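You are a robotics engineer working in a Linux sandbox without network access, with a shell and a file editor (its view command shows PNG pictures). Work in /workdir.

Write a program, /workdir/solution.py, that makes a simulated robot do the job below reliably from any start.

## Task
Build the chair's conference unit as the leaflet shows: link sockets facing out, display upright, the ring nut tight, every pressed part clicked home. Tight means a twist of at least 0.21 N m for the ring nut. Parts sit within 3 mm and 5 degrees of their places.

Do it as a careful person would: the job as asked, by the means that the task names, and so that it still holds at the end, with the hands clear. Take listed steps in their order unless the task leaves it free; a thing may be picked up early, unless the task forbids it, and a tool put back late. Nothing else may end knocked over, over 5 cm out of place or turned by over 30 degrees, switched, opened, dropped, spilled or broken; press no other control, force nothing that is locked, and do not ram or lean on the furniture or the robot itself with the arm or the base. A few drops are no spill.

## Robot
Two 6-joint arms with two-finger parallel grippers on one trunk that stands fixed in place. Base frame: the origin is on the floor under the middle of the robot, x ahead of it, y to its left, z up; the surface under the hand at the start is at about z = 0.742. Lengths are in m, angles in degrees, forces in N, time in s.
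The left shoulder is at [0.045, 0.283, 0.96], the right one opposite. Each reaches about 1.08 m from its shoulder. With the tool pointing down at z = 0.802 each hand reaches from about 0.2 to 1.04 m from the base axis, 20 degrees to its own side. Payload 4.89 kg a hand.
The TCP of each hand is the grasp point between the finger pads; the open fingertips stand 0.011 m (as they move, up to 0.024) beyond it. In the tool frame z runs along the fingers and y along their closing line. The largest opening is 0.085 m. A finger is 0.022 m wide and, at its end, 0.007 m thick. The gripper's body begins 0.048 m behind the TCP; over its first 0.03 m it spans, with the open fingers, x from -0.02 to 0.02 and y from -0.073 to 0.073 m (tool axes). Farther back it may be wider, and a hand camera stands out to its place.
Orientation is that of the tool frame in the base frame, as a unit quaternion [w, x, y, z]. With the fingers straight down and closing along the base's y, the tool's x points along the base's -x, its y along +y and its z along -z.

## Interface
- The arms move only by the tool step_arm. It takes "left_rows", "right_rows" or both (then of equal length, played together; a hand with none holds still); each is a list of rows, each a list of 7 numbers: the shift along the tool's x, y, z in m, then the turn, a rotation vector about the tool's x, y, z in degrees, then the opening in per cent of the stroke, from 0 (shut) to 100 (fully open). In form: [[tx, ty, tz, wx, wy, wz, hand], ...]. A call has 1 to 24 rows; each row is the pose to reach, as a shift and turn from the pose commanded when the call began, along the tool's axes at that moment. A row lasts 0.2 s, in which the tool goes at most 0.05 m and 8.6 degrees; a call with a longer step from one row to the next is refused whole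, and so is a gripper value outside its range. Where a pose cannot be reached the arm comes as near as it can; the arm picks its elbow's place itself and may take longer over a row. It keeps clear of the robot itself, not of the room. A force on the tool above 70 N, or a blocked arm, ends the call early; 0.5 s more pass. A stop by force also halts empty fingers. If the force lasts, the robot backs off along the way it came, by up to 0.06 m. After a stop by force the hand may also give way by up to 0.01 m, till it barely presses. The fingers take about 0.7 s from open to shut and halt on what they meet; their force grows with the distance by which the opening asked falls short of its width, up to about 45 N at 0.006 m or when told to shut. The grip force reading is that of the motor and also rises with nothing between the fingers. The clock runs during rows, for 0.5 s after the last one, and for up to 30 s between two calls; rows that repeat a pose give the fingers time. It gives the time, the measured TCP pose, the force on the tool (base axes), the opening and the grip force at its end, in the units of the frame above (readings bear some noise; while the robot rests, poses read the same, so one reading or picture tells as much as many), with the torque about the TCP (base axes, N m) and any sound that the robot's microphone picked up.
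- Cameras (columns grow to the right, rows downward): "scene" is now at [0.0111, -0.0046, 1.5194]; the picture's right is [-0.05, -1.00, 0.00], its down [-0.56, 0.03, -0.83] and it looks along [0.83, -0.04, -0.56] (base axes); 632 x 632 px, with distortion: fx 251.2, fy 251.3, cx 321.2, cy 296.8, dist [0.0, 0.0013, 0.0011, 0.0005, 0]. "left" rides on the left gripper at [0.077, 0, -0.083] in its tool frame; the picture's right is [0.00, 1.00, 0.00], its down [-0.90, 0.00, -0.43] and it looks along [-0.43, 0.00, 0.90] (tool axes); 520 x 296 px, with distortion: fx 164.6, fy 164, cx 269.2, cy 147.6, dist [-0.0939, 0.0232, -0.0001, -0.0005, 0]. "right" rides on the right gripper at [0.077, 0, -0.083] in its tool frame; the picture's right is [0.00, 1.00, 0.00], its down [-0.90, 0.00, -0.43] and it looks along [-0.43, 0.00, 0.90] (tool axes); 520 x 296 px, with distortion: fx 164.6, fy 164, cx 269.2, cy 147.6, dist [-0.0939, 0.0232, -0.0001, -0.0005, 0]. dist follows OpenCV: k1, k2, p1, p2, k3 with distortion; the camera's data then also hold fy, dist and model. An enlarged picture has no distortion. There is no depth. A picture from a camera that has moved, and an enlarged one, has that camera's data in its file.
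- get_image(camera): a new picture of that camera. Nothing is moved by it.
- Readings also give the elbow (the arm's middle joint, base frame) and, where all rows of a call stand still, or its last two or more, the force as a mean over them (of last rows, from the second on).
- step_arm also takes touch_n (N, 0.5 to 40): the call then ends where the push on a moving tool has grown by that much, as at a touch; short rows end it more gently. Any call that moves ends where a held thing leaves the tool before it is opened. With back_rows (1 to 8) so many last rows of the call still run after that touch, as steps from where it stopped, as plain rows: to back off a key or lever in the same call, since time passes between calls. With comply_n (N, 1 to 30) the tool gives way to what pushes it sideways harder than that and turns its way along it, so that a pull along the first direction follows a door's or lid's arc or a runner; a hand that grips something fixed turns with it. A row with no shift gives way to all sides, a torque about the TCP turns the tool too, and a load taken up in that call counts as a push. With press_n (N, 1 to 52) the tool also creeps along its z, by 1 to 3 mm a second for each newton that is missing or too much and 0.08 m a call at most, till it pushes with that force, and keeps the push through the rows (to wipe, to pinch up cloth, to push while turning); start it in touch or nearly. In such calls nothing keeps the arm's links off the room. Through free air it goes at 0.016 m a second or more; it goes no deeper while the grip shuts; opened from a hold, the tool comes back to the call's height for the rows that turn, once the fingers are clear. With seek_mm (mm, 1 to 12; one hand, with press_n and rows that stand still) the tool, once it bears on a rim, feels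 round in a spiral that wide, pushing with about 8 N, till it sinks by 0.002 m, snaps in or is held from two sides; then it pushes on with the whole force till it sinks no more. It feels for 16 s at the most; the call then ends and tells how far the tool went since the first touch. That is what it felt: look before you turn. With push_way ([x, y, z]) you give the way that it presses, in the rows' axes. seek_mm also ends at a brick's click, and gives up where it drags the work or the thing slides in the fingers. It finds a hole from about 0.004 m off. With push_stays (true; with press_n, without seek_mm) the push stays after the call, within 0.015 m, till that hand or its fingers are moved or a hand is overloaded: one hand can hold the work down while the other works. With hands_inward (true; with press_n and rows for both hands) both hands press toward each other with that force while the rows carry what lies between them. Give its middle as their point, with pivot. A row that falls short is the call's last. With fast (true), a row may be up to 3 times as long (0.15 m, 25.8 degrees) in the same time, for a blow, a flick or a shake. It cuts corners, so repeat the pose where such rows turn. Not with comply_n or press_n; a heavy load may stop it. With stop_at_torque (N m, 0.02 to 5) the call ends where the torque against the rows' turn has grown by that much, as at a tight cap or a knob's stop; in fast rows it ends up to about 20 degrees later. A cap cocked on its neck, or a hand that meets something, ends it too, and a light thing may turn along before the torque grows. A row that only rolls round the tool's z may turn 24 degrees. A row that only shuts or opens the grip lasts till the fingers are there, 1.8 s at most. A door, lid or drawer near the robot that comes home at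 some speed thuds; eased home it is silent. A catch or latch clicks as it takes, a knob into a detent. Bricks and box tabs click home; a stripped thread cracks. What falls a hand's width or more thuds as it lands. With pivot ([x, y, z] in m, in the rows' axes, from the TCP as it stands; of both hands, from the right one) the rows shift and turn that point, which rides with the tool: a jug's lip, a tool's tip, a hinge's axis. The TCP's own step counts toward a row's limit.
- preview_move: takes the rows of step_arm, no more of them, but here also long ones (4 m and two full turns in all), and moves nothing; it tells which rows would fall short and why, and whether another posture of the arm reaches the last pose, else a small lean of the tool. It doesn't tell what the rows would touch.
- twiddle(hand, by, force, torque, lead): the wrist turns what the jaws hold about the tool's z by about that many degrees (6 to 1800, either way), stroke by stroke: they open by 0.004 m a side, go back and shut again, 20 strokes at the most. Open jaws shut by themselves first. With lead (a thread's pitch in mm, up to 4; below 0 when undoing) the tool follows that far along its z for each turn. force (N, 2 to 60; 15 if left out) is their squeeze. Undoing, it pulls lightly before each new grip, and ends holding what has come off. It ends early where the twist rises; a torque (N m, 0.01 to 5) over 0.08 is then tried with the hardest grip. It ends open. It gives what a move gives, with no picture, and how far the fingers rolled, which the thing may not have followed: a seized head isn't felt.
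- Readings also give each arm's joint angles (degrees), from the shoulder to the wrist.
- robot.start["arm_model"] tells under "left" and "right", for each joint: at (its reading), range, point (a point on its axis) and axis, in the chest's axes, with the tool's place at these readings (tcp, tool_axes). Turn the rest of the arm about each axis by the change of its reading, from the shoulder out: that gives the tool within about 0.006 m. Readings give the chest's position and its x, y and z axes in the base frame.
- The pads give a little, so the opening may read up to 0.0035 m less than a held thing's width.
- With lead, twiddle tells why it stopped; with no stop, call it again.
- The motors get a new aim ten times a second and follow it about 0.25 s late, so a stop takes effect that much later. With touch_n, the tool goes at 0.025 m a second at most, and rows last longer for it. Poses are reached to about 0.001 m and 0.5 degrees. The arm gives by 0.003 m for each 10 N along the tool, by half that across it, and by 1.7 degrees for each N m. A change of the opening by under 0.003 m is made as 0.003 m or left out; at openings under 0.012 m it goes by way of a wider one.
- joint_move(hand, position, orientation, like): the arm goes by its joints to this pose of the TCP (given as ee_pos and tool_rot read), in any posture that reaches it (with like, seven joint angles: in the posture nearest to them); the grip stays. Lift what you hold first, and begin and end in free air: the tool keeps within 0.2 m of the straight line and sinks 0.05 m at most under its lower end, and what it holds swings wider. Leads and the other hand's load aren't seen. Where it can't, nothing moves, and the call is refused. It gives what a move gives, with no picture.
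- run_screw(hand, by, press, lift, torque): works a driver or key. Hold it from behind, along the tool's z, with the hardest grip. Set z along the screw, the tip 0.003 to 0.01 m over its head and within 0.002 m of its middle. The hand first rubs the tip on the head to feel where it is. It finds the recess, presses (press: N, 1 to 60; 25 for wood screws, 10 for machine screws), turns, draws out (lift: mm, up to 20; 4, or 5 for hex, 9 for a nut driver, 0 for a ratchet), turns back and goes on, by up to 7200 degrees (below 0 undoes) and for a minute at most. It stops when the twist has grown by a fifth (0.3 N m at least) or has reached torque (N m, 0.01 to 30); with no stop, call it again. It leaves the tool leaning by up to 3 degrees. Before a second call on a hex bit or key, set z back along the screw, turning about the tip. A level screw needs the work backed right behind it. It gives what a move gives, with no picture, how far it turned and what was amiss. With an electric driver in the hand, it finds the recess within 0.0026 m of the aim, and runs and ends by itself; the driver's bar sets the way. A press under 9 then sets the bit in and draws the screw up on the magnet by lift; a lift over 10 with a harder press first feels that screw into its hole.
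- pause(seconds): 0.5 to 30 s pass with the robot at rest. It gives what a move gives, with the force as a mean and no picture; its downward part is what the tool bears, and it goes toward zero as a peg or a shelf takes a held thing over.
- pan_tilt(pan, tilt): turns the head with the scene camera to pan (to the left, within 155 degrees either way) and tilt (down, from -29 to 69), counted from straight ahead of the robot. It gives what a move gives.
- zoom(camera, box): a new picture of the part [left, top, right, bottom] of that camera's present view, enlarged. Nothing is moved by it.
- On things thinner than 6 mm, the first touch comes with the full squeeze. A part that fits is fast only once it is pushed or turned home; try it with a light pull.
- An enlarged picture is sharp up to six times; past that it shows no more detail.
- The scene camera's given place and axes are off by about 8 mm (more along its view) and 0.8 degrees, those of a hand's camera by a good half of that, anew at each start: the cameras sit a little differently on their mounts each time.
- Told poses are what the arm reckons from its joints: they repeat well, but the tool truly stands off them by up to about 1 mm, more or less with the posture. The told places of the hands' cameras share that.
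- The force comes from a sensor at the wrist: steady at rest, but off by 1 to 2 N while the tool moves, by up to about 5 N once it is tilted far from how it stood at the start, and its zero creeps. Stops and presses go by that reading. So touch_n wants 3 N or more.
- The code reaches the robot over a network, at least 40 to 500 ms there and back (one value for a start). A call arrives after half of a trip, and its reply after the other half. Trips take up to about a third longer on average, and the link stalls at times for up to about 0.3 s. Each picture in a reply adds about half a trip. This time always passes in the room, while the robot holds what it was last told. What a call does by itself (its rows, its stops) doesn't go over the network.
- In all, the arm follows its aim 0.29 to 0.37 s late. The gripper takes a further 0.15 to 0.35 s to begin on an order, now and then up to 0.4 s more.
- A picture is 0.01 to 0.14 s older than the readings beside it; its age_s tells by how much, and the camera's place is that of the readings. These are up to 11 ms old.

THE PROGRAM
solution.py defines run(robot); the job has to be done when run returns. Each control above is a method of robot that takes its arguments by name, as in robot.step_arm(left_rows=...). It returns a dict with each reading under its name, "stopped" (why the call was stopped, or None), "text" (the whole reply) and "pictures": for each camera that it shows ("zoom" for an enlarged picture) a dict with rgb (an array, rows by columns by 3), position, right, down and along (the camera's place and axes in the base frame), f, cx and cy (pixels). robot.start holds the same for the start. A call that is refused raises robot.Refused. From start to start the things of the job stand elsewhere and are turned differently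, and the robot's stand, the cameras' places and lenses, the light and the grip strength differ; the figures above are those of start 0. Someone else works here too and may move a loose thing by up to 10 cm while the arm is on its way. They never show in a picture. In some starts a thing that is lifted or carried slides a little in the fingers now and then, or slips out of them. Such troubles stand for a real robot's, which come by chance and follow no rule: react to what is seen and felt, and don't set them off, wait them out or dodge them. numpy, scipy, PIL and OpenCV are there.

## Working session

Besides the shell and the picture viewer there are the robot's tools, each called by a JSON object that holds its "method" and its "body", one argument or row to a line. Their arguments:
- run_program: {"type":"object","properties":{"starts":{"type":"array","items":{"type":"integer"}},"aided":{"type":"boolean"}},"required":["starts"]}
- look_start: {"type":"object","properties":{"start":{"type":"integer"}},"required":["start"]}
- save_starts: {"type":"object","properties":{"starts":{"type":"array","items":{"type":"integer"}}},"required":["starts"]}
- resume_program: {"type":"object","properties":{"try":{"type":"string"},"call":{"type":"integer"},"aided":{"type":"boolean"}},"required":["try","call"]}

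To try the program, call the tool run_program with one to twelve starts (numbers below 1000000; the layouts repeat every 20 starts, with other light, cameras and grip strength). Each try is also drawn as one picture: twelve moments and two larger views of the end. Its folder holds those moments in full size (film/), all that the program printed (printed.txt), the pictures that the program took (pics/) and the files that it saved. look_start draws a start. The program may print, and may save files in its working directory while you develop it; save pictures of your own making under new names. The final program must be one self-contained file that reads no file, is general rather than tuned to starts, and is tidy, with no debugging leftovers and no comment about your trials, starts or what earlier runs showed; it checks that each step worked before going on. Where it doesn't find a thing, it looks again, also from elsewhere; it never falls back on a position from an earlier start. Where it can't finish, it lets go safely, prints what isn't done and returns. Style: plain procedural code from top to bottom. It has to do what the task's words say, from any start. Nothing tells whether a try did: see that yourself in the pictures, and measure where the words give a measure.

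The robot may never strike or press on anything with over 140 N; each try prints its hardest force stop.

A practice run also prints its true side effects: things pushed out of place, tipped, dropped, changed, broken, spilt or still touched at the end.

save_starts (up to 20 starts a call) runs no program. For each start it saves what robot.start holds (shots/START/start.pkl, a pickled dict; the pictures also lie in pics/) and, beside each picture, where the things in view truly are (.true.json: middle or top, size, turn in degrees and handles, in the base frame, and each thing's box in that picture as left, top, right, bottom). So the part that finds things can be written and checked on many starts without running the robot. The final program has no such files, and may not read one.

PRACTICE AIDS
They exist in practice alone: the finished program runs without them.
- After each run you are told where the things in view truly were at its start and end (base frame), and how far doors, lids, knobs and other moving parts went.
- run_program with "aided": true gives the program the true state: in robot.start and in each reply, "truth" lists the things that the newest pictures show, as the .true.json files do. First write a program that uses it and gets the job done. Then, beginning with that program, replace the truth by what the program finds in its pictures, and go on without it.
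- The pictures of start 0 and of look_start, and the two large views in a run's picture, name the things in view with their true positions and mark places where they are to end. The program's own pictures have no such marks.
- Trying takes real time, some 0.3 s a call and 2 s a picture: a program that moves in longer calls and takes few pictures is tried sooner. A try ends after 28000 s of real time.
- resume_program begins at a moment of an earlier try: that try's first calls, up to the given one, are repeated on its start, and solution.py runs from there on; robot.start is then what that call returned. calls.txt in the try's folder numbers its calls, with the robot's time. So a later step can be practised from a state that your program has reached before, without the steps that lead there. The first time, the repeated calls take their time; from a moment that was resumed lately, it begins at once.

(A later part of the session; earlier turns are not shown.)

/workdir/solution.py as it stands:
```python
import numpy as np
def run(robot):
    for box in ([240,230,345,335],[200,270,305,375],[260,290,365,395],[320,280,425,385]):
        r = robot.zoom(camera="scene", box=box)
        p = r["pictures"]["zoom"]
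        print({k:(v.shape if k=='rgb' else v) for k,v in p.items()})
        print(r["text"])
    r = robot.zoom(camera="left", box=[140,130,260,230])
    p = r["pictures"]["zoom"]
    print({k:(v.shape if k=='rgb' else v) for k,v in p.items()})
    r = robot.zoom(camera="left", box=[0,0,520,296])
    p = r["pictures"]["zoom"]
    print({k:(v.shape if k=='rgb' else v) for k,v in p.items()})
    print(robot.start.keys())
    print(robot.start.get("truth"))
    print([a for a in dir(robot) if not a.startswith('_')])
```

View /workdir/pics/layouts.png

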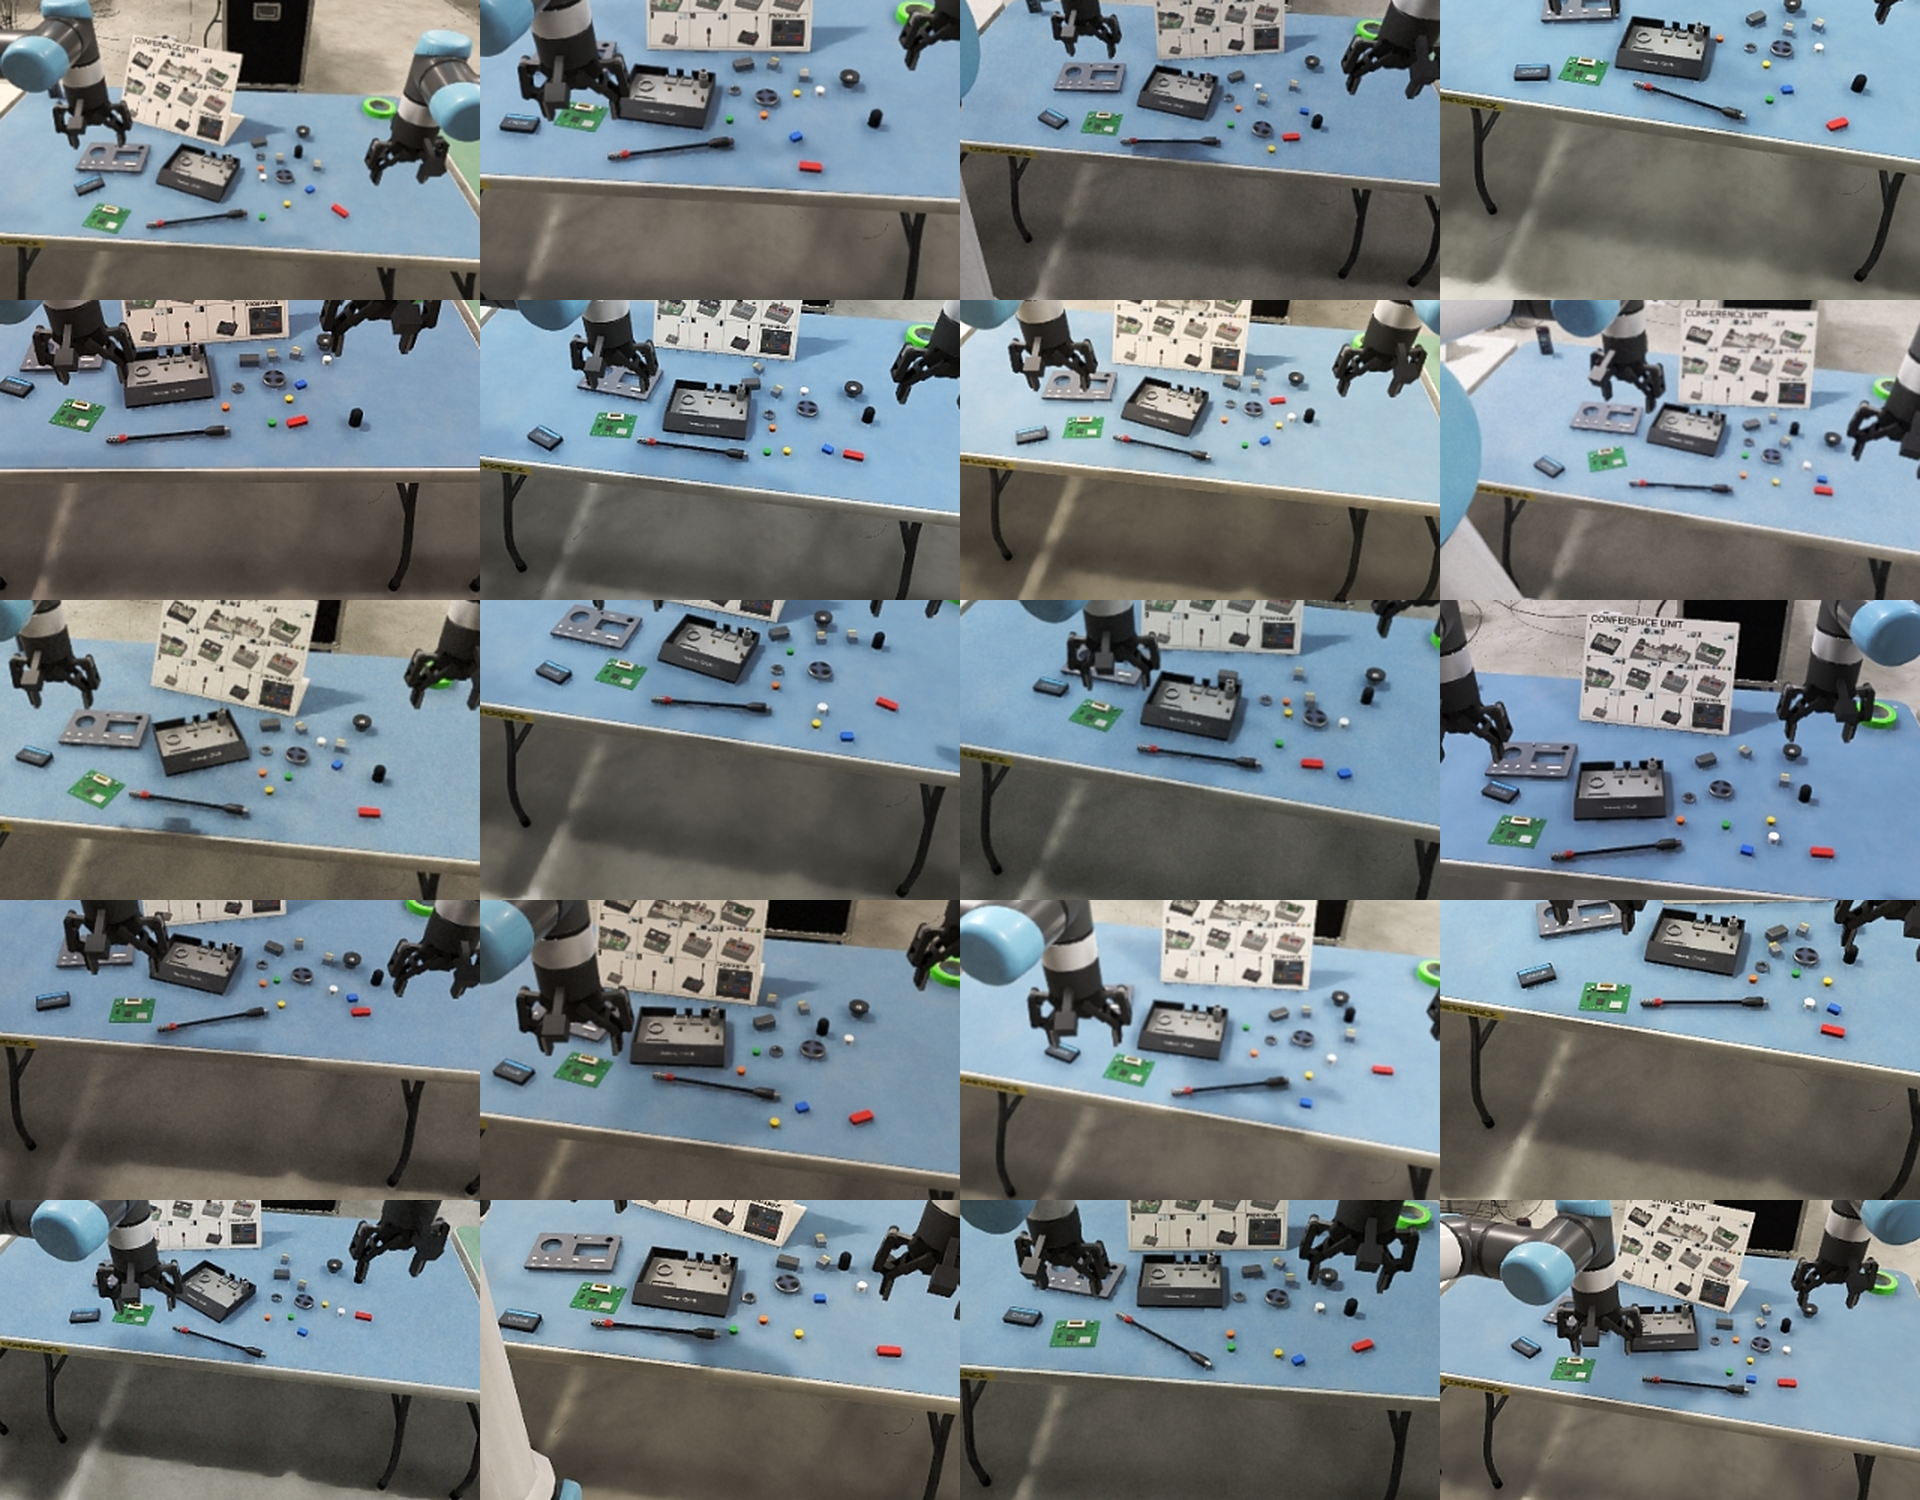

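```bash
mkdir -p /workdir/dev; cd /workdir; cat > dev/base0.py <<'EOF'
import time
import numpy as np
from scipy.spatial.transform import Rotation as Rot
np.set_printoptions(precision=4, suppress=True, linewidth=200)
S = {}
R0 = np.diag([-1.0, 1.0, -1.0])
CAM_P = np.array([0.077, 0, -0.083])
CAM_R = np.array([[0, 1, 0], [-0.9025, 0, -0.4307], [-0.4307, 0, 0.9025]]).T
def rz(d): return Rot.from_euler('z', d, degrees=True).as_matrix()
def ry(d): return Rot.from_euler('y', d, degrees=True).as_matrix()
def rx(d): return Rot.from_euler('x', d, degrees=True).as_matrix()
def down(yaw=0, pitch=0): return rz(yaw) @ ry(-pitch) @ R0
def begin(robot):
    S['robot'] = robot; S['r'] = dict(robot.start); S['grip'] = {'left': 100, 'right': 100}
def note(r):
    S['r'].update(r); return r
def pose(h):
    q = S['r'][h + '_tool_rot']
    return np.array(S['r'][h + '_ee_pos']), Rot.from_quat([q[1], q[2], q[3], q[0]]).as_matrix()
def rows_to(h, p, R=None, grip=None, step=0.04, dstep=8.0, hold=0):
    p0, Rc = pose(h)
    if R is None: R = Rc
    if grip is not None: S['grip'][h] = grip
    d = Rc.T @ (np.array(p) - p0); w = Rot.from_matrix(Rc.T @ R).as_rotvec(degrees=True)
    n = int(max(1, np.ceil(np.linalg.norm(d) / step), np.ceil(np.linalg.norm(w) / dstep)))
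    rows = [[*(d * k / n), *(w * k / n), S['grip'][h]] for k in range(1, n + 1)]
    return [[float(x) for x in r] for r in rows + [rows[-1]] * hold]
def go(h, p, R=None, grip=None, step=0.04, dstep=8.0, hold=0, **kw):
    while True:
        rows = rows_to(h, p, R, grip, step, dstep, hold)
        r = note(S['robot'].step_arm(**{h + '_rows': rows[:24]}, **kw))
        if len(rows) <= 24 or r['stopped']: return r
def look_at(h, target, dist, yaw=0, pitch=-25.5):
    R = down(yaw, pitch)
    along = R @ CAM_R[:, 2]
    return go(h, np.array(target) - along * dist - R @ CAM_P, R)
def zoom(h, k, cx=269, cy=148):
    w, hh = 260 / k, 148 / k
    return S['robot'].zoom(camera=h, box=[cx - w, cy - hh, cx + w, cy + hh])['pictures']['zoom']
def truth():
    return {t['name']: t for t in S['r']['truth']}
EOF
cat > dev/e1.py <<'EOF'
def run(robot):
    begin(robot)
    t0=time.time()
    r = go('left', [0.6,0.45,1.05], down(0))
    print(r['text']); print(r.keys(), r.get('pictures',{}).keys(), time.time()-t0)
    # leaflet
    r = go('right', [0.92,-0.02,0.96], down(-12,30))
    print(r['text'], time.time()-t0)
    robot.get_image(camera='right')
    print(time.time()-t0)
    zoom('right',2,269,120)
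    print(time.time()-t0)
    robot.get_image(camera='scene')
EOF
cat dev/base0.py dev/e1.py > solution.py
```

```text
(no output)
```

{"method": "run_program", "body": {
  "starts": [0],
  "aided": true
}}

```text
start 0: the program ran to its end; ended at 6 s after 5 calls; force stops 0; side effects: none; picture: runs/003_start0/film.png
truly, at the start (base frame, m): unit shell middle [0.84, 0.028, 0.768], turned -115.0 degrees; steel ballast middle [0.975, -0.168, 0.753], turned -73.0 degrees; main board middle [0.691, 0.267, 0.751], turned -108.0 degrees; link socket block middle [0.887, -0.222, 0.752], turned -95.0 degrees; link socket block middle [0.85, -0.329, 0.752], turned -107.0 degrees; loudspeaker driver middle [1.014, -0.321, 0.757], turned -77.0 degrees; top cover middle [0.93, 0.293, 0.753], turned -97.0 degrees; display module middle [0.807, 0.339, 0.749], turned -60.0 degrees; ring nut middle [0.908, -0.165, 0.747], turned -98.0 degrees; speaker grille middle [0.813, -0.223, 0.749], turned -92.0 degrees; green vote key middle [0.666, -0.138, 0.748], turned -123.0 degrees; yellow vote key middle [0.707, -0.211, 0.748], turned -105.0 degrees; orange vote key middle [0.853, -0.159, 0.748], turned -126.0 degrees; blue priority key middle [0.759, -0.286, 0.748], turned -59.0 degrees; red talk key middle [0.677, -0.347, 0.748], turned -142.0 degrees; volume knob middle [0.81, -0.16, 0.75], turned -130.0 degrees
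truly, at the end (base frame, m): unit shell middle [0.84, 0.028, 0.768], turned -115.0 degrees; steel ballast middle [0.975, -0.168, 0.753], turned -73.0 degrees; main board middle [0.691, 0.267, 0.751], turned -108.0 degrees; link socket block middle [0.887, -0.222, 0.752], turned -95.0 degrees; link socket block middle [0.85, -0.329, 0.752], turned -107.0 degrees; loudspeaker driver middle [1.014, -0.321, 0.757], turned -77.0 degrees; top cover middle [0.93, 0.293, 0.753], turned -97.0 degrees; display module middle [0.807, 0.339, 0.749], turned -60.0 degrees; ring nut middle [0.908, -0.165, 0.747], turned -98.0 degrees; speaker grille middle [0.813, -0.223, 0.749], turned -92.0 degrees; green vote key middle [0.666, -0.138, 0.748], turned -123.0 degrees; yellow vote key middle [0.707, -0.211, 0.748], turned -105.0 degrees; orange vote key middle [0.853, -0.159, 0.748], turned -126.0 degrees; blue priority key middle [0.759, -0.286, 0.748], turned -59.0 degrees; red talk key middle [0.677, -0.347, 0.748], turned -142.0 degrees; volume knob middle [0.81, -0.16, 0.75], turned -130.0 degrees
time_s: 1.9
left_ee_pos: [0.5999, 0.4499, 1.0504]
left_tool_rot: [0.001, 0.0, 1.0, -0.002]
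left_ft_force: [-0.1, 0.0, -0.4]
left_wrist_torque: [0.02, -0.03, 0.01]
left_gripper_width: 0.0853
left_grip_force: 0.0
left_joint angles: [-17.6, 5.7, 0.0, 97.7, 103.4, 89.8, -17.6]
left_elbow: [0.1021, 0.4261, 1.3828]
right_ee_pos: [0.5395, -0.3814, 0.9943]
right_tool_rot: [0.0, 0.0, 1.0, 0.0]
right_ft_force: [-0.2, -0.1, 0.1]
right_wrist_torque: [0.01, -0.01, 0.0]
right_gripper_width: 0.0853
right_grip_force: 0.0
right_joint angles: [-11.6, -0.1, 0.0, 112.4, 112.3, 90.0, -11.6]
right_elbow: [0.0608, -0.4129, 1.385]
left joints allow a turn about the tool's z of: [150.0, -190.0]
chest position: [0.0001, -0.0001, 0.96]
chest axes: [[1.0, 0.0001, 0.0], [-0.0001, 1.0, 0.0001], [0.0, -0.0001, 1.0]]
head pan, tilt: [-2.8, 34.1]
dict_keys(['stopped', 'text', 'time_s', 'left_ee_pos', 'left_tool_rot', 'left_ft_force', 'left_wrist_torque', 'left_gripper_width', 'left_grip_force', 'left_joint angles', 'left_elbow', 'right_ee_pos', 'right_tool_rot', 'right_ft_force', 'right_wrist_torque', 'right_gripper_width', 'right_grip_force', 'right_joint angles', 'right_elbow', "left joints allow a turn about the tool's z of", 'chest position', 'chest axes', 'head pan, tilt', 'truth', 'pictures']) dict_keys([]) 1.5819716453552246
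time_s: 5.4
left_ee_pos: [0.5997, 0.4499, 1.0505]
left_tool_rot: [0.001, 0.0, 1.0, 0.0]
left_ft_force: [-0.2, 0.2, -0.4]
left_wrist_torque: [-0.02, -0.03, 0.01]
left_gripper_width: 0.0853
left_grip_force: 0.1
left_joint angles: [-17.5, 5.7, 0.0, 97.7, 103.4, 90.0, -17.5]
left_elbow: [0.1021, 0.4261, 1.3828]
right_ee_pos: [0.9197, -0.0198, 0.9597]
right_tool_rot: [0.255, 0.102, 0.961, -0.029]
right_ft_force: [-0.5, 0.0, 0.0]
right_wrist_torque: [0.04, 0.01, 0.03]
right_gripper_width: 0.0853
right_grip_force: 0.0
right_joint angles: [20.9, 59.6, 0.0, 37.4, 122.5, 105.9, 29.4]
right_elbow: [0.4, -0.2829, 1.1749]
right joints allow a turn about the tool's z of: [140.0, -200.0]
chest position: [0.0001, 0.0001, 0.96]
chest axes: [[1.0, 0.0001, 0.0001], [-0.0001, 1.0, -0.0001], [-0.0001, 0.0001, 1.0]]
head pan, tilt: [-2.8, 34.1] 3.950108289718628
4.880887269973755
5.2718825340271
```

```bash
cd /workdir; ls runs/003_start0/pics; cat runs/003_start0/calls.txt
```

```text
000_left.json
000_left.png
000_right.json
000_right.png
000_scene.json
000_scene.png
004_right.json
004_right.png
005_zoom.json
005_zoom.png
006_scene.json
006_scene.png
1 1.9 s step_arm
2 5.4 s step_arm
3 5.5 s get_image
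4 5.7 s zoom
5 5.9 s get_image
```

View /workdir/runs/003_start0/pics/003_right.png

```text
The path /workdir/runs/003_start0/pics/003_right.png does not exist. Please provide a valid path.
```

View /workdir/runs/003_start0/pics/004_right.png

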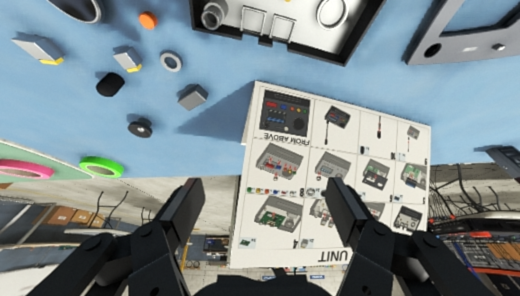

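View /workdir/runs/003_start0/pics/006_scene.png

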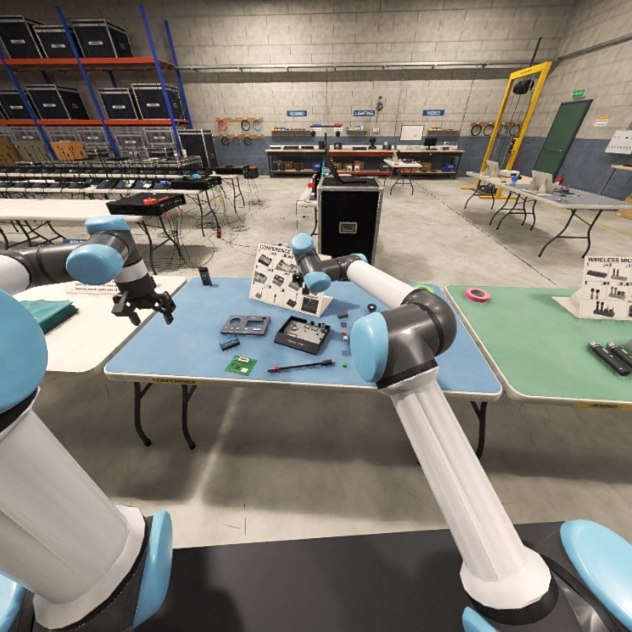

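```bash
cd /workdir; cat > dev/e1.py <<'EOF'
def run(robot):
    begin(robot)
    r = go('left', [0.6,0.45,1.05], down(0))
    r = go('right', [0.88,0.02,1.04], down(-15,55))
    robot.get_image(camera='right')
    for cy in (50,95,140,185):
        for cx in (190,270,350):
            zoom('right',5,cx,cy)
EOF
cat dev/base0.py dev/e1.py > solution.py
```

```text
(no output)
```

{"method": "run_program", "body": {
  "starts": [0]
}}

```text
start 0: the program ran to its end; ended at 9 s after 15 calls; force stops 0; side effects: none; picture: runs/004_start0/film.png
truly, at the start (base frame, m): unit shell middle [0.84, 0.028, 0.768], turned -115.0 degrees; steel ballast middle [0.975, -0.168, 0.753], turned -73.0 degrees; main board middle [0.691, 0.267, 0.751], turned -108.0 degrees; link socket block middle [0.887, -0.222, 0.752], turned -95.0 degrees; link socket block middle [0.85, -0.329, 0.752], turned -107.0 degrees; loudspeaker driver middle [1.014, -0.321, 0.757], turned -77.0 degrees; top cover middle [0.93, 0.293, 0.753], turned -97.0 degrees; display module middle [0.807, 0.339, 0.749], turned -60.0 degrees; ring nut middle [0.908, -0.165, 0.747], turned -98.0 degrees; speaker grille middle [0.813, -0.223, 0.749], turned -92.0 degrees; green vote key middle [0.666, -0.138, 0.748], turned -123.0 degrees; yellow vote key middle [0.707, -0.211, 0.748], turned -105.0 degrees; orange vote key middle [0.853, -0.159, 0.748], turned -126.0 degrees; blue priority key middle [0.759, -0.286, 0.748], turned -59.0 degrees; red talk key middle [0.677, -0.347, 0.748], turned -142.0 degrees; volume knob middle [0.81, -0.16, 0.75], turned -130.0 degrees
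truly, at the end (base frame, m): unit shell middle [0.84, 0.028, 0.768], turned -115.0 degrees; steel ballast middle [0.975, -0.168, 0.753], turned -73.0 degrees; main board middle [0.691, 0.267, 0.751], turned -108.0 degrees; link socket block middle [0.887, -0.222, 0.752], turned -95.0 degrees; link socket block middle [0.85, -0.329, 0.752], turned -107.0 degrees; loudspeaker driver middle [1.014, -0.321, 0.757], turned -77.0 degrees; top cover middle [0.93, 0.293, 0.753], turned -97.0 degrees; display module middle [0.807, 0.339, 0.749], turned -60.0 degrees; ring nut middle [0.908, -0.165, 0.747], turned -98.0 degrees; speaker grille middle [0.813, -0.223, 0.749], turned -92.0 degrees; green vote key middle [0.666, -0.138, 0.748], turned -123.0 degrees; yellow vote key middle [0.707, -0.211, 0.748], turned -105.0 degrees; orange vote key middle [0.853, -0.159, 0.748], turned -126.0 degrees; blue priority key middle [0.759, -0.286, 0.748], turned -59.0 degrees; red talk key middle [0.677, -0.347, 0.748], turned -142.0 degrees; volume knob middle [0.81, -0.16, 0.75], turned -130.0 degrees
```

```bash
cd /workdir; cat > dev/mont.py <<'EOF'
import sys
from PIL import Image, ImageDraw
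# mont.py out cols scale rot files...
out, cols, sc, rot = sys.argv[1], int(sys.argv[2]), float(sys.argv[3]), int(sys.argv[4])
fs = sys.argv[5:]
ims = [Image.open(f).convert('RGB').rotate(rot, expand=True) for f in fs]
ims = [im.resize((int(im.width*sc), int(im.height*sc)), Image.LANCZOS) for im in ims]
w = max(i.width for i in ims); h = max(i.height for i in ims)
W = Image.new('RGB', (w*cols, h*((len(ims)+cols-1)//cols)))
for i, im in enumerate(ims):
    ImageDraw.Draw(im).text((3,3), fs[i].split('/')[-1], fill=(255,0,255))
    W.paste(im, (w*(i%cols), h*(i//cols)))
W.save(out)
EOF
python3 dev/mont.py pics/m.png 3 1.0 180 $(ls -r runs/004_start0/pics/*zoom.png)
```

```text
(no output)
```

View /workdir/pics/m.png

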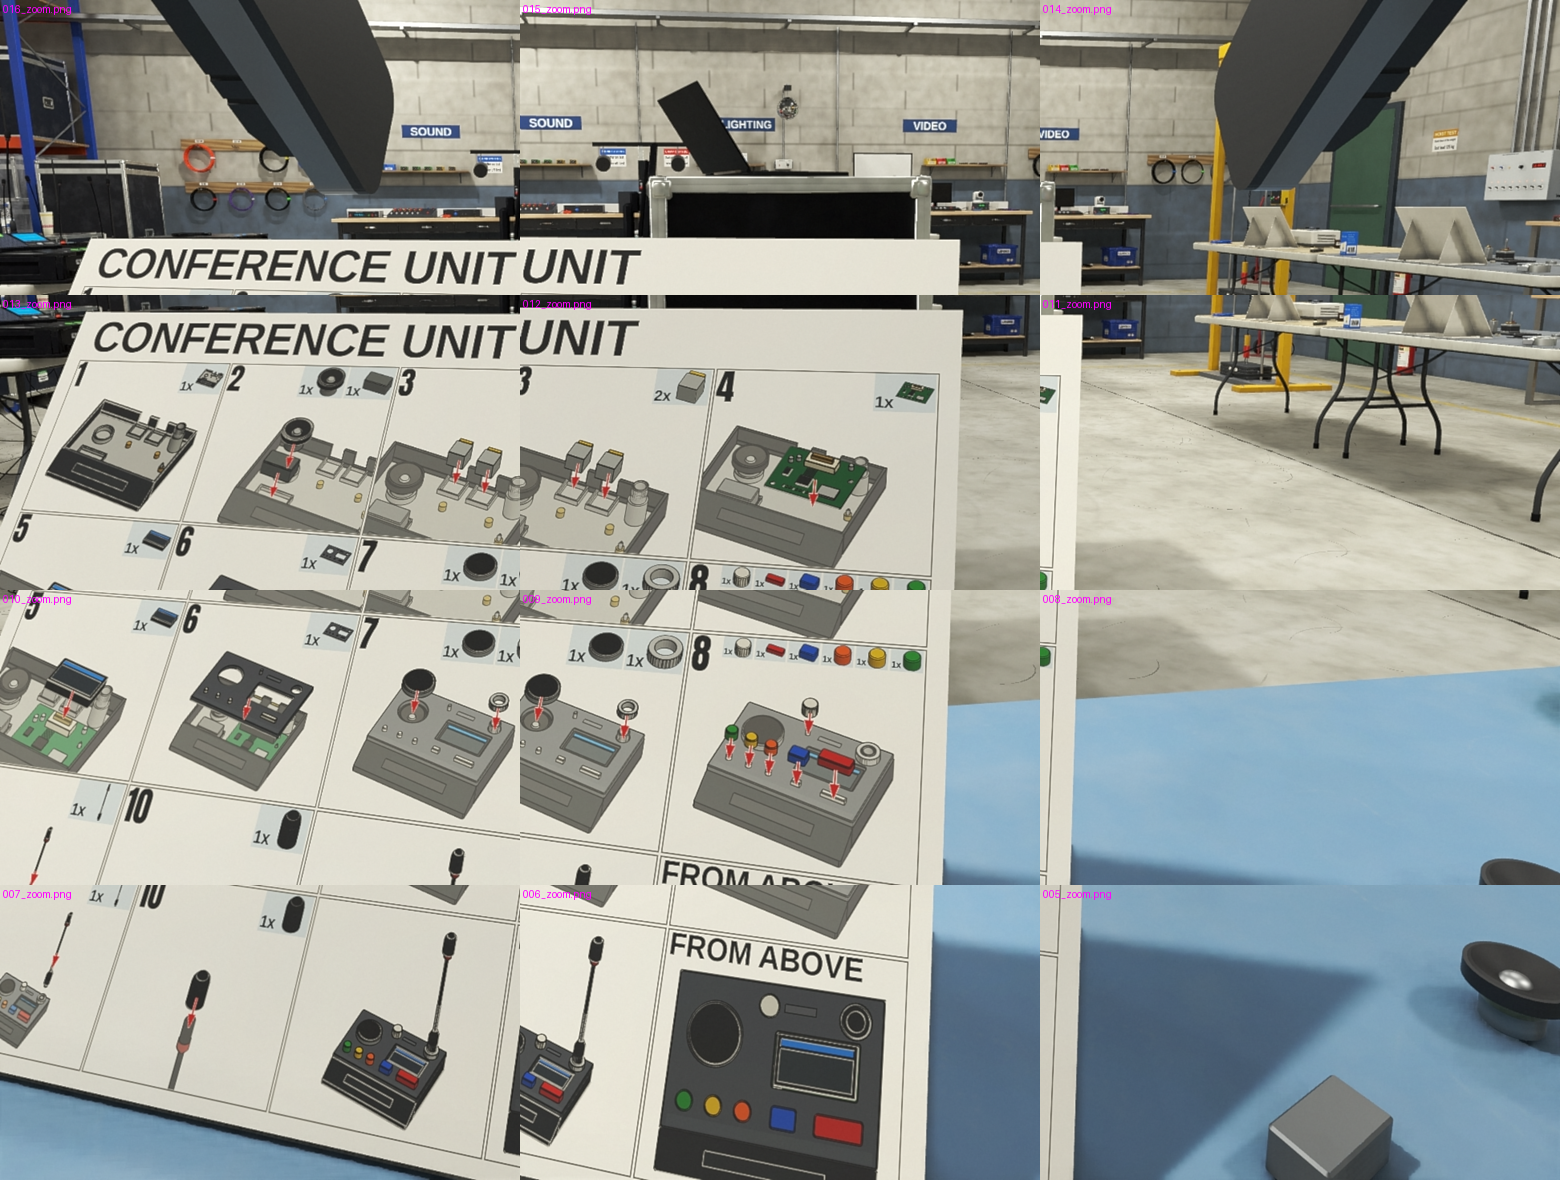

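```bash
cd /workdir; cat > dev/lay.py <<'EOF'
import pickle,json,numpy as np
def layout(s):
    T={}
    for c in ('scene','left','right'):
        for t in json.load(open(f'/workdir/shots/{s}/pics/000_{c}.true.json'))['things']:
            T[(t['name'],tuple(t['centre']))]=t
    return list(T.values())
if __name__=='__main__':
  for s in range(20):
    L=layout(s); D={t['name']:t for t in L}
    sh=D['unit shell']; a=np.radians(sh['yaw']); R=np.array([[np.cos(a),-np.sin(a)],[np.sin(a),np.cos(a)]])
    c=np.array(sh['centre'][:2])
    def d(p,h): return np.linalg.norm(np.array(p[:2])-[0.06,0.42*h])
    g=c+R@[0.078,0.06]; so=c+R@[0.01,0.065]; sp=c+R@[-0.055,0.035]
    far=max((d(t['centre'],-1),t['name']) for t in L if t['name'] not in('unit shell','top cover','display module','main board'))
    print(s,c,sh['yaw'],'goose R%.3f L%.3f  sock R%.3f L%.3f spk R%.3f L%.3f'%(d(g,-1),d(g,1),d(so,-1),d(so,1),d(sp,-1),d(sp,1)),'cover L%.3f'%d(D['top cover']['centre'],1),D['top cover']['yaw'],'far %.3f %s'%far)
EOF
python3 dev/lay.py
```

```text
0 [0.84  0.028] -115.0 goose R0.875 L0.938  sock R0.931 L0.938 spk R0.965 L0.908 cover L0.879 -97.0 far 0.959 loudspeaker driver
1 [0.866 0.076] -102.0 goose R0.941 L0.952  sock R0.988 L0.942 spk R1.010 L0.902 cover L0.982 -95.0 far 0.974 steel ballast
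2 [0.833 0.138] -101.0 goose R0.943 L0.897  sock R0.992 L0.889 spk R1.017 L0.851 cover L0.823 -85.0 far 0.963 loudspeaker driver
3 [0.85  0.062] -99.0 goose R0.926 L0.948  sock R0.970 L0.933 spk R0.988 L0.889 cover L0.968 -83.0 far 0.988 loudspeaker driver
4 [0.856 0.142] -83.0 goose R0.995 L0.932  sock R1.028 L0.906 spk R1.032 L0.853 cover L0.904 -90.0 far 0.922 steel ballast
5 [0.806 0.095] -92.0 goose R0.913 L0.900  sock R0.954 L0.878 spk R0.968 L0.829 cover L0.848 -99.0 far 1.013 link socket block
6 [0.846 0.057] -111.0 goose R0.900 L0.934  sock R0.953 L0.931 spk R0.984 L0.899 cover L0.888 -91.0 far 0.960 link socket block
7 [0.825 0.383] -82.0 goose R1.112 L0.842  sock R1.155 L0.832 spk R1.171 L0.792 cover L0.746 -73.0 far 1.099 link socket block
8 [0.873 0.092] -71.0 goose R1.005 L0.973  sock R1.022 L0.933 spk R1.008 L0.869 cover L0.869 -94.0 far 0.948 steel ballast
9 [0.889 0.032] -112.0 goose R0.927 L0.982  sock R0.979 L0.981 spk R1.009 L0.949 cover L0.918 -106.0 far 0.959 loudspeaker driver
10 [ 0.845 -0.029] -106.0 goose R0.874 L0.983  sock R0.920 L0.970 spk R0.940 L0.927 cover L0.982 -106.0 far 0.943 steel ballast
11 [0.857 0.104] -87.0 goose R0.971 L0.946  sock R1.006 L0.921 spk R1.012 L0.869 cover L0.916 -92.0 far 0.973 link socket block
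12 [0.905 0.116] -107.0 goose R0.985 L0.965  sock R1.037 L0.963 spk R1.065 L0.932 cover L0.901 -84.0 far 0.980 steel ballast
13 [0.877 0.046] -93.0 goose R0.954 L0.984  sock R0.991 L0.963 spk R1.000 L0.913 cover L0.915 -112.0 far 0.983 link socket block
14 [ 0.874 -0.027] -104.0 goose R0.905 L1.008  sock R0.949 L0.994 spk R0.966 L0.951 cover L0.977 -93.0 far 0.914 loudspeaker driver
15 [0.865 0.156] -91.0 goose R0.996 L0.929  sock R1.037 L0.912 spk R1.051 L0.867 cover L0.853 -63.0 far 0.983 loudspeaker driver
16 [ 0.877 -0.016] -134.0 goose R0.862 L0.967  sock R0.926 L0.986 spk R0.975 L0.976 cover L0.946 -96.0 far 0.969 link socket block
17 [0.747 0.385] -79.0 goose R1.061 L0.767  sock R1.104 L0.753 spk R1.120 L0.711 cover L0.731 -70.0 far 1.106 link socket block
18 [0.855 0.229] -80.0 goose R1.045 L0.905  sock R1.079 L0.881 spk R1.084 L0.830 cover L0.777 -93.0 far 1.007 link socket block
19 [0.886 0.012] -88.0 goose R0.957 L1.012  sock R0.987 L0.983 spk R0.988 L0.928 cover L0.918 -107.0 far 0.920 link socket block
```

```bash
cd /workdir; cat > dev/ik_test.py <<'EOF'
import pickle,numpy as np
from scipy.spatial.transform import Rotation as Rot
np.set_printoptions(precision=4,suppress=True,linewidth=200)
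for s in (0,7,17):
  d=pickle.load(open(f'shots/{s}/start.pkl','rb'))
  for h in ('left','right'):
    m=d['arm_model'][h]; P=np.array(m['point']); A=np.array(m['axis']); t=np.array(m['tcp'])
    n=A[1]
    def inpl(v): return v-n*(v@n)
    print(h,m['at'],'off',(P[6]-P[0])@n,'a2',np.linalg.norm(inpl(P[3]-P[1])),'a3',np.linalg.norm(inpl(P[4]-P[3])),'d5',(P[6]-P[5])@A[5],'d6',np.linalg.norm(t-P[6]),'p1',inpl(P[1]-P[0]),inpl(P[5]-P[4]),P[0], 'lat',(P-P[0])@n)
EOF
python3 dev/ik_test.py
```

```text
left [6.27, 15.31, 0.0, 88.41, 103.76, 90.02, 6.27] off -0.13397542999999998 a2 0.42499136995126935 a3 0.391971694914149 d5 0.10002444000000003 d6 0.14210003518648404 p1 [-0. -0.  0.] [-0. -0.  0.] [0.06 0.42 0.  ] lat [ 0.    -0.138 -0.138 -0.007 -0.007 -0.134 -0.134]
right [-11.59, -0.1, 0.0, 112.39, 112.28, 90.0, -11.59] off 0.13399819999999998 a2 0.42500058757630677 a3 0.3919816566345113 d5 -0.10004687999999998 d6 0.14200000000000002 p1 [-0.  0.  0.] [0. 0. 0.] [ 0.06 -0.42  0.  ] lat [0.    0.138 0.138 0.007 0.007 0.134 0.134]
left [-12.01, -6.55, 0.0, 107.93, 101.38, 90.01, -11.99] off -0.13393644999999998 a2 0.4249640371132782 a3 0.39189914149764754 d5 0.09999746999999999 d6 0.14200000000000002 p1 [-0. -0.  0.] [0.0001 0.     0.    ] [0.06 0.42 0.  ] lat [ 0.     -0.138  -0.138  -0.007  -0.007  -0.134  -0.1339]
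right [21.86, 13.83, 0.0, 86.39, 100.21, 89.89, 21.82] off 0.13416096 a2 0.42502541366475316 a3 0.3919555075925083 d5 -0.10008170000000005 d6 0.14200028168986145 p1 [-0. -0.  0.] [-0.  0.  0.] [ 0.06 -0.42  0.  ] lat [0.     0.138  0.138  0.007  0.007  0.134  0.1342]
left [-21.16, 12.28, 0.0, 97.34, 109.55, 89.97, -21.16] off -0.13406823999999998 a2 0.4250194489313942 a3 0.3920779763421706 d5 0.10003083999999997 d6 0.14200007042251775 p1 [-0. -0.  0.] [-0. -0.  0.] [0.06 0.42 0.  ] lat [ 0.     -0.138  -0.138  -0.007  -0.007  -0.134  -0.1341]
right [24.2, 17.29, 0.0, 86.7, 103.99, 90.0, 24.21] off 0.13400373000000002 a2 0.42500245970319045 a3 0.3920469978024672 d5 -0.09998942000000001 d6 0.142 p1 [-0. -0.  0.] [-0.0001 -0.      0.    ] [ 0.06 -0.42  0.  ] lat [0.     0.138  0.138  0.0071 0.007  0.134  0.134 ]
```

```bash
cd /workdir; cat >> dev/base0.py <<'EOF'
def reach(h, p, R):
    s = 1 if h == 'left' else -1
    O = np.array([0.06, 0.42 * s, 0.96]); z = R[:, 2]
    v = np.array(p) - 0.242 * z - O
    az = np.arctan2(v[1], v[0]) + s * np.arcsin(0.134 / np.hypot(v[0], v[1]))
    u = np.array([np.cos(az), np.sin(az), 0]); n = np.array([-u[1], u[0], 0])
    a5 = np.cross(z, n); a5 /= np.linalg.norm(a5)
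    w = v - 0.1 * a5
    return np.hypot(w @ u, w[2]), np.degrees(np.arctan2(np.cross(a5, -R[:, 0]) @ z, a5 @ -R[:, 0]))
def raw_px(h, P):
    p, R = pose(h); c = (np.atleast_2d(P) - p - R @ CAM_P) @ (R @ CAM_R)
    xy = c[:, :2] / c[:, 2:]; r2 = (xy ** 2).sum(1, keepdims=True)
    return xy * (1 - 0.0939 * r2 + 0.0232 * r2 ** 2) * [164.6, 164.0] + [269.2, 147.6]
def shot(h, P, k, tag=''):
    cx, cy = raw_px(h, P)[0]
    w, hh = 260 / k, 148 / k
    cx = np.clip(cx, w, 520 - w); cy = np.clip(cy, hh, 296 - hh)
    pic = zoom(h, k, float(cx), float(cy))
    pic = dict(pic); pic['tcp'], pic['R'] = pose(h); pic['hand'] = h; pic['tag'] = tag
    S.setdefault('pics', []).append(pic)
    return pic
def cam_to(h, C, R):
    p = np.array(C) - R @ CAM_P
    D, q6 = reach(h, p, R)
    if D > 0.812 or abs(q6) > 172: print('unreachable', C, D, q6); return False
    r = go(h, p, R, hold=2)
    if r['stopped']: print(r['stopped'])
    return True
def dump():
    import pickle
    pickle.dump(S.get('pics', []), open('pics.pkl', 'wb'))
def frame(t):
    return np.array([*t['centre'][:2], 0.742]), rz(t['yaw'])
EOF
cat > dev/e1.py <<'EOF'
def run(robot):
    begin(robot)
    T = truth()
    c, Rs = frame(T['top cover'])
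    for name, k, hgt in (('top cover', 2.0, 0.24), ('main board', 3.5, 0.22), ('display module', 5, 0.22)):
        c, Rs = frame(T[name])
        for yaw, back in ((0, 0.02), (70, 0.10), (-70, 0.10), (0, 0.12)):
            R = down(yaw + T[name]['yaw'] + 90, 0)
            C = c + [0, 0, hgt] + R[:, 0] * back
            for dx in (0, 0.03, 0.06):
                if cam_to('left', C - [dx, 0, 0], R):
                    shot('left', c + [0, 0, 0.01], k, name); break
    c, Rs = frame(T['unit shell'])
    R = down(T['unit shell']['yaw'] + 90, 0)
    cam_to('left', c + [0, 0, 0.26] + R[:, 0] * 0.03, R); shot('left', c, 1.8, 'shell')
    go('left', [0.6,0.45,1.05], down(0))
    for yaw, back in ((0, 0.0), (0, 0.12), (70, 0.10), (130, 0.05), (-70, 0.10), (-110, 0.05)):
        R = down(yaw + T['unit shell']['yaw'] + 90, 0)
        C = c + [0, 0, 0.26] + R[:, 0] * back
        for dx in (0, 0.03, 0.06):
            if cam_to('right', C - [dx, 0, 0], R):
                shot('right', c + [0, 0, 0.01], 1.8, 'shell')
                for a in (-0.05, 0.05):
                    for b in (-0.03, 0.05):
                        shot('right', c + Rs @ [a, b, 0.015], 4, 'shell')
                break
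    for name in ('steel ballast', 'link socket block', 'loudspeaker driver', 'ring nut', 'speaker grille', 'green vote key', 'blue priority key', 'red talk key', 'volume knob', 'foam', 'plug', 'head'):
        c = frame(T[name])[0] if name in T else np.array({'foam': [0.915,-0.28,0.752], 'plug': [0.70,-0.07,0.742], 'head': [0.675,0.15,0.742]}[name])
        for yaw, back in ((0, 0.01), (90, 0.12), (-90, 0.12)):
            R = down(yaw, 0)
            C = c + [0, 0, 0.19] + R[:, 0] * back
            for dx in (0, 0.04, 0.08, 0.12):
                if cam_to('right', C - [dx, 0, 0], R):
                    shot('right', c + [0, 0, 0.008], 6, name); break
    dump()
EOF
cat dev/base0.py dev/e1.py > solution.py
```

```text
(no output)
```

{"method": "run_program", "body": {
  "starts": [0],
  "aided": true
}}

```text
start 0: the program ran to its end; ended at 232 s after 146 calls; force stops 0; side effects: none; picture: runs/005_start0/film.png
truly, at the start (base frame, m): unit shell middle [0.84, 0.028, 0.768], turned -115.0 degrees; steel ballast middle [0.975, -0.168, 0.753], turned -73.0 degrees; main board middle [0.691, 0.267, 0.751], turned -108.0 degrees; link socket block middle [0.887, -0.222, 0.752], turned -95.0 degrees; link socket block middle [0.85, -0.329, 0.752], turned -107.0 degrees; loudspeaker driver middle [1.014, -0.321, 0.757], turned -77.0 degrees; top cover middle [0.93, 0.293, 0.753], turned -97.0 degrees; display module middle [0.807, 0.339, 0.749], turned -60.0 degrees; ring nut middle [0.908, -0.165, 0.747], turned -98.0 degrees; speaker grille middle [0.813, -0.223, 0.749], turned -92.0 degrees; green vote key middle [0.666, -0.138, 0.748], turned -123.0 degrees; yellow vote key middle [0.707, -0.211, 0.748], turned -105.0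 degrees; orange vote key middle [0.853, -0.159, 0.748], turned -126.0 degrees; blue priority key middle [0.759, -0.286, 0.748], turned -59.0 degrees; red talk key middle [0.677, -0.347, 0.748], turned -142.0 degrees; volume knob middle [0.81, -0.16, 0.75], turned -130.0 degrees
truly, at the end (base frame, m): unit shell middle [0.84, 0.028, 0.768], turned -115.0 degrees; steel ballast middle [0.975, -0.168, 0.753], turned -73.0 degrees; main board middle [0.691, 0.267, 0.751], turned -108.0 degrees; link socket block middle [0.887, -0.222, 0.752], turned -95.0 degrees; link socket block middle [0.85, -0.329, 0.752], turned -107.0 degrees; loudspeaker driver middle [1.014, -0.321, 0.757], turned -77.0 degrees; top cover middle [0.93, 0.293, 0.753], turned -97.0 degrees; display module middle [0.807, 0.339, 0.749], turned -60.0 degrees; ring nut middle [0.908, -0.165, 0.747], turned -98.0 degrees; speaker grille middle [0.813, -0.223, 0.749], turned -92.0 degrees; green vote key middle [0.666, -0.138, 0.748], turned -123.0 degrees; yellow vote key middle [0.707, -0.211, 0.748], turned -105.0 degrees; orange vote key middle [0.853, -0.159, 0.748], turned -126.0 degrees; blue priority key middle [0.759, -0.286, 0.748], turned -59.0 degrees; red talk key middle [0.677, -0.347, 0.748], turned -142.0 degrees; volume knob middle [0.81, -0.16, 0.75], turned -130.0 degrees
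unreachable [0.9101 0.2954 0.982 ] 0.8461528651144801 7.003304993409198
unreachable [0.8801 0.2954 0.982 ] 0.8168722146210945 7.003415581655236
unreachable [0.8128 0.0407 1.002 ] 0.8346943987125628 6.779048948639221
unreachable [0.84  0.028 1.002] 0.8601818247281796 42.90982861072341
unreachable [0.81  0.028 1.002] 0.8338185484627112 43.491631781024914
unreachable [ 0.8529 -0.0203  1.002 ] 0.8218113237235724 -81.97743934172662
unreachable [0.8487 0.1276 1.002 ] 0.8277336916588105 117.6146267891403
unreachable [ 0.965 -0.168  0.932] 0.9143567271350798 6.797412161398057
unreachable [ 0.925 -0.168  0.932] 0.8757272751550818 7.078352106029937
unreachable [ 0.885 -0.168  0.932] 0.8372168744324532 7.383156309532154
unreachable [ 0.975 -0.288  0.932] 0.8392382234724745 -85.3417242636203
unreachable [ 0.975 -0.048  0.932] 0.8620069897762231 99.85739875410177
unreachable [ 0.935 -0.048  0.932] 0.8240945463923859 100.28709057252527
unreachable [ 1.004 -0.321  0.932] 0.926308423250844 -1.9677690074028051
unreachable [ 0.964 -0.321  0.932] 0.886566446007415 -2.048322786943248
unreachable [ 0.924 -0.321  0.932] 0.8468504211693977 -2.135768421415509
unreachable [ 1.014 -0.441  0.932] 0.8562808155798338 -94.70114864423533
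unreachable [ 0.974 -0.441  0.932] 0.8164347492877765 -94.90844988619772
unreachable [ 1.014 -0.201  0.932] 0.8651321827704412 90.48017388383671
unreachable [ 0.974 -0.201  0.932] 0.8256655399867198 90.50116065984174
unreachable [ 0.898 -0.165  0.932] 0.8505181859925065 7.46265063591331
unreachable [ 0.858 -0.165  0.932] 0.8121304791372833 7.7929817522422065
unreachable [ 0.905 -0.28   0.942] 0.8348836913602787 0.37267615772506957
```

```bash
cd /workdir; ls runs/005_start0; python3 -c "
import pickle
from PIL import Image
P=pickle.load(open('runs/005_start0/pics.pkl','rb'))
import os; os.makedirs('pics/s',exist_ok=True)
for i,p in enumerate(P):
    print(i,p['tag'],p['hand'],p['f'],end='; ')
    Image.fromarray(p['rgb']).save(f'pics/s/{i:02d}.png')
"; python3 dev/mont.py pics/m.png 3 1.25 180 pics/s/0[0-9].png pics/s/1[01].png
```

```text
calls.txt
film
film.png
pics
pics.pkl
printed.txt
solution.py
0 top cover left 302.9; 1 top cover left 304.3; 2 top cover left 304.3; 3 top cover left 304.3; 4 main board left 537.0; 5 main board left 557.7; 6 main board left 557.7; 7 main board left 557.1; 8 display module left 776.4; 9 display module left 808.0; 10 display module left 808.0; 11 display module left 806.7; 12 shell left 268.3; 13 shell right 267.5; 14 shell right 598.1; 15 shell right 623.8; 16 shell right 613.2; 17 shell right 637.2; 18 shell right 270.8; 19 shell right 629.0; 20 shell right 627.5; 21 shell right 629.7; 22 shell right 628.2; 23 shell right 270.4; 24 shell right 631.9; 25 shell right 633.4; 26 shell right 625.3; 27 shell right 623.8; 28 shell right 267.9; 29 shell right 634.1; 30 shell right 607.5; 31 shell right 611.0; 32 shell right 573.8; 33 shell right 267.1; 34 shell right 622.4; 35 shell right 580.6; 36 shell right 631.1; 37 shell right 606.2;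 38 shell right 267.1; 39 shell right 623.1; 40 shell right 580.6; 41 shell right 630.4; 42 shell right 606.2; 43 steel ballast right 848.8; 44 steel ballast right 956.3; 45 steel ballast right 936.2; 46 link socket block right 926.6; 47 link socket block right 966.7; 48 link socket block right 968.4; 49 loudspeaker driver right 961.4; 50 loudspeaker driver right 940.9; 51 loudspeaker driver right 935.4; 52 ring nut right 971.9; 53 ring nut right 968.4; 54 ring nut right 966.7; 55 speaker grille right 925.0; 56 speaker grille right 968.4; 57 speaker grille right 968.4; 58 green vote key right 926.6; 59 green vote key right 968.4; 60 green vote key right 968.4; 61 blue priority key right 926.6; 62 blue priority key right 966.7; 63 blue priority key right 970.1; 64 red talk key right 925.0; 65 red talk key right 966.7; 66 red talk key right 968.4; 67 volume knob right 926.6; 68 volume knob right 968.4; 69 volume knob right 966.7; 70 foam right 963.2; 71 foam right 966.7; 72 foam right 964.9; 73 plug right 926.6; 74 plug right 968.4; 75 plug right 970.1; 76 head right 842.8; 77 head right 966.7; 78 head right 966.7; 
```

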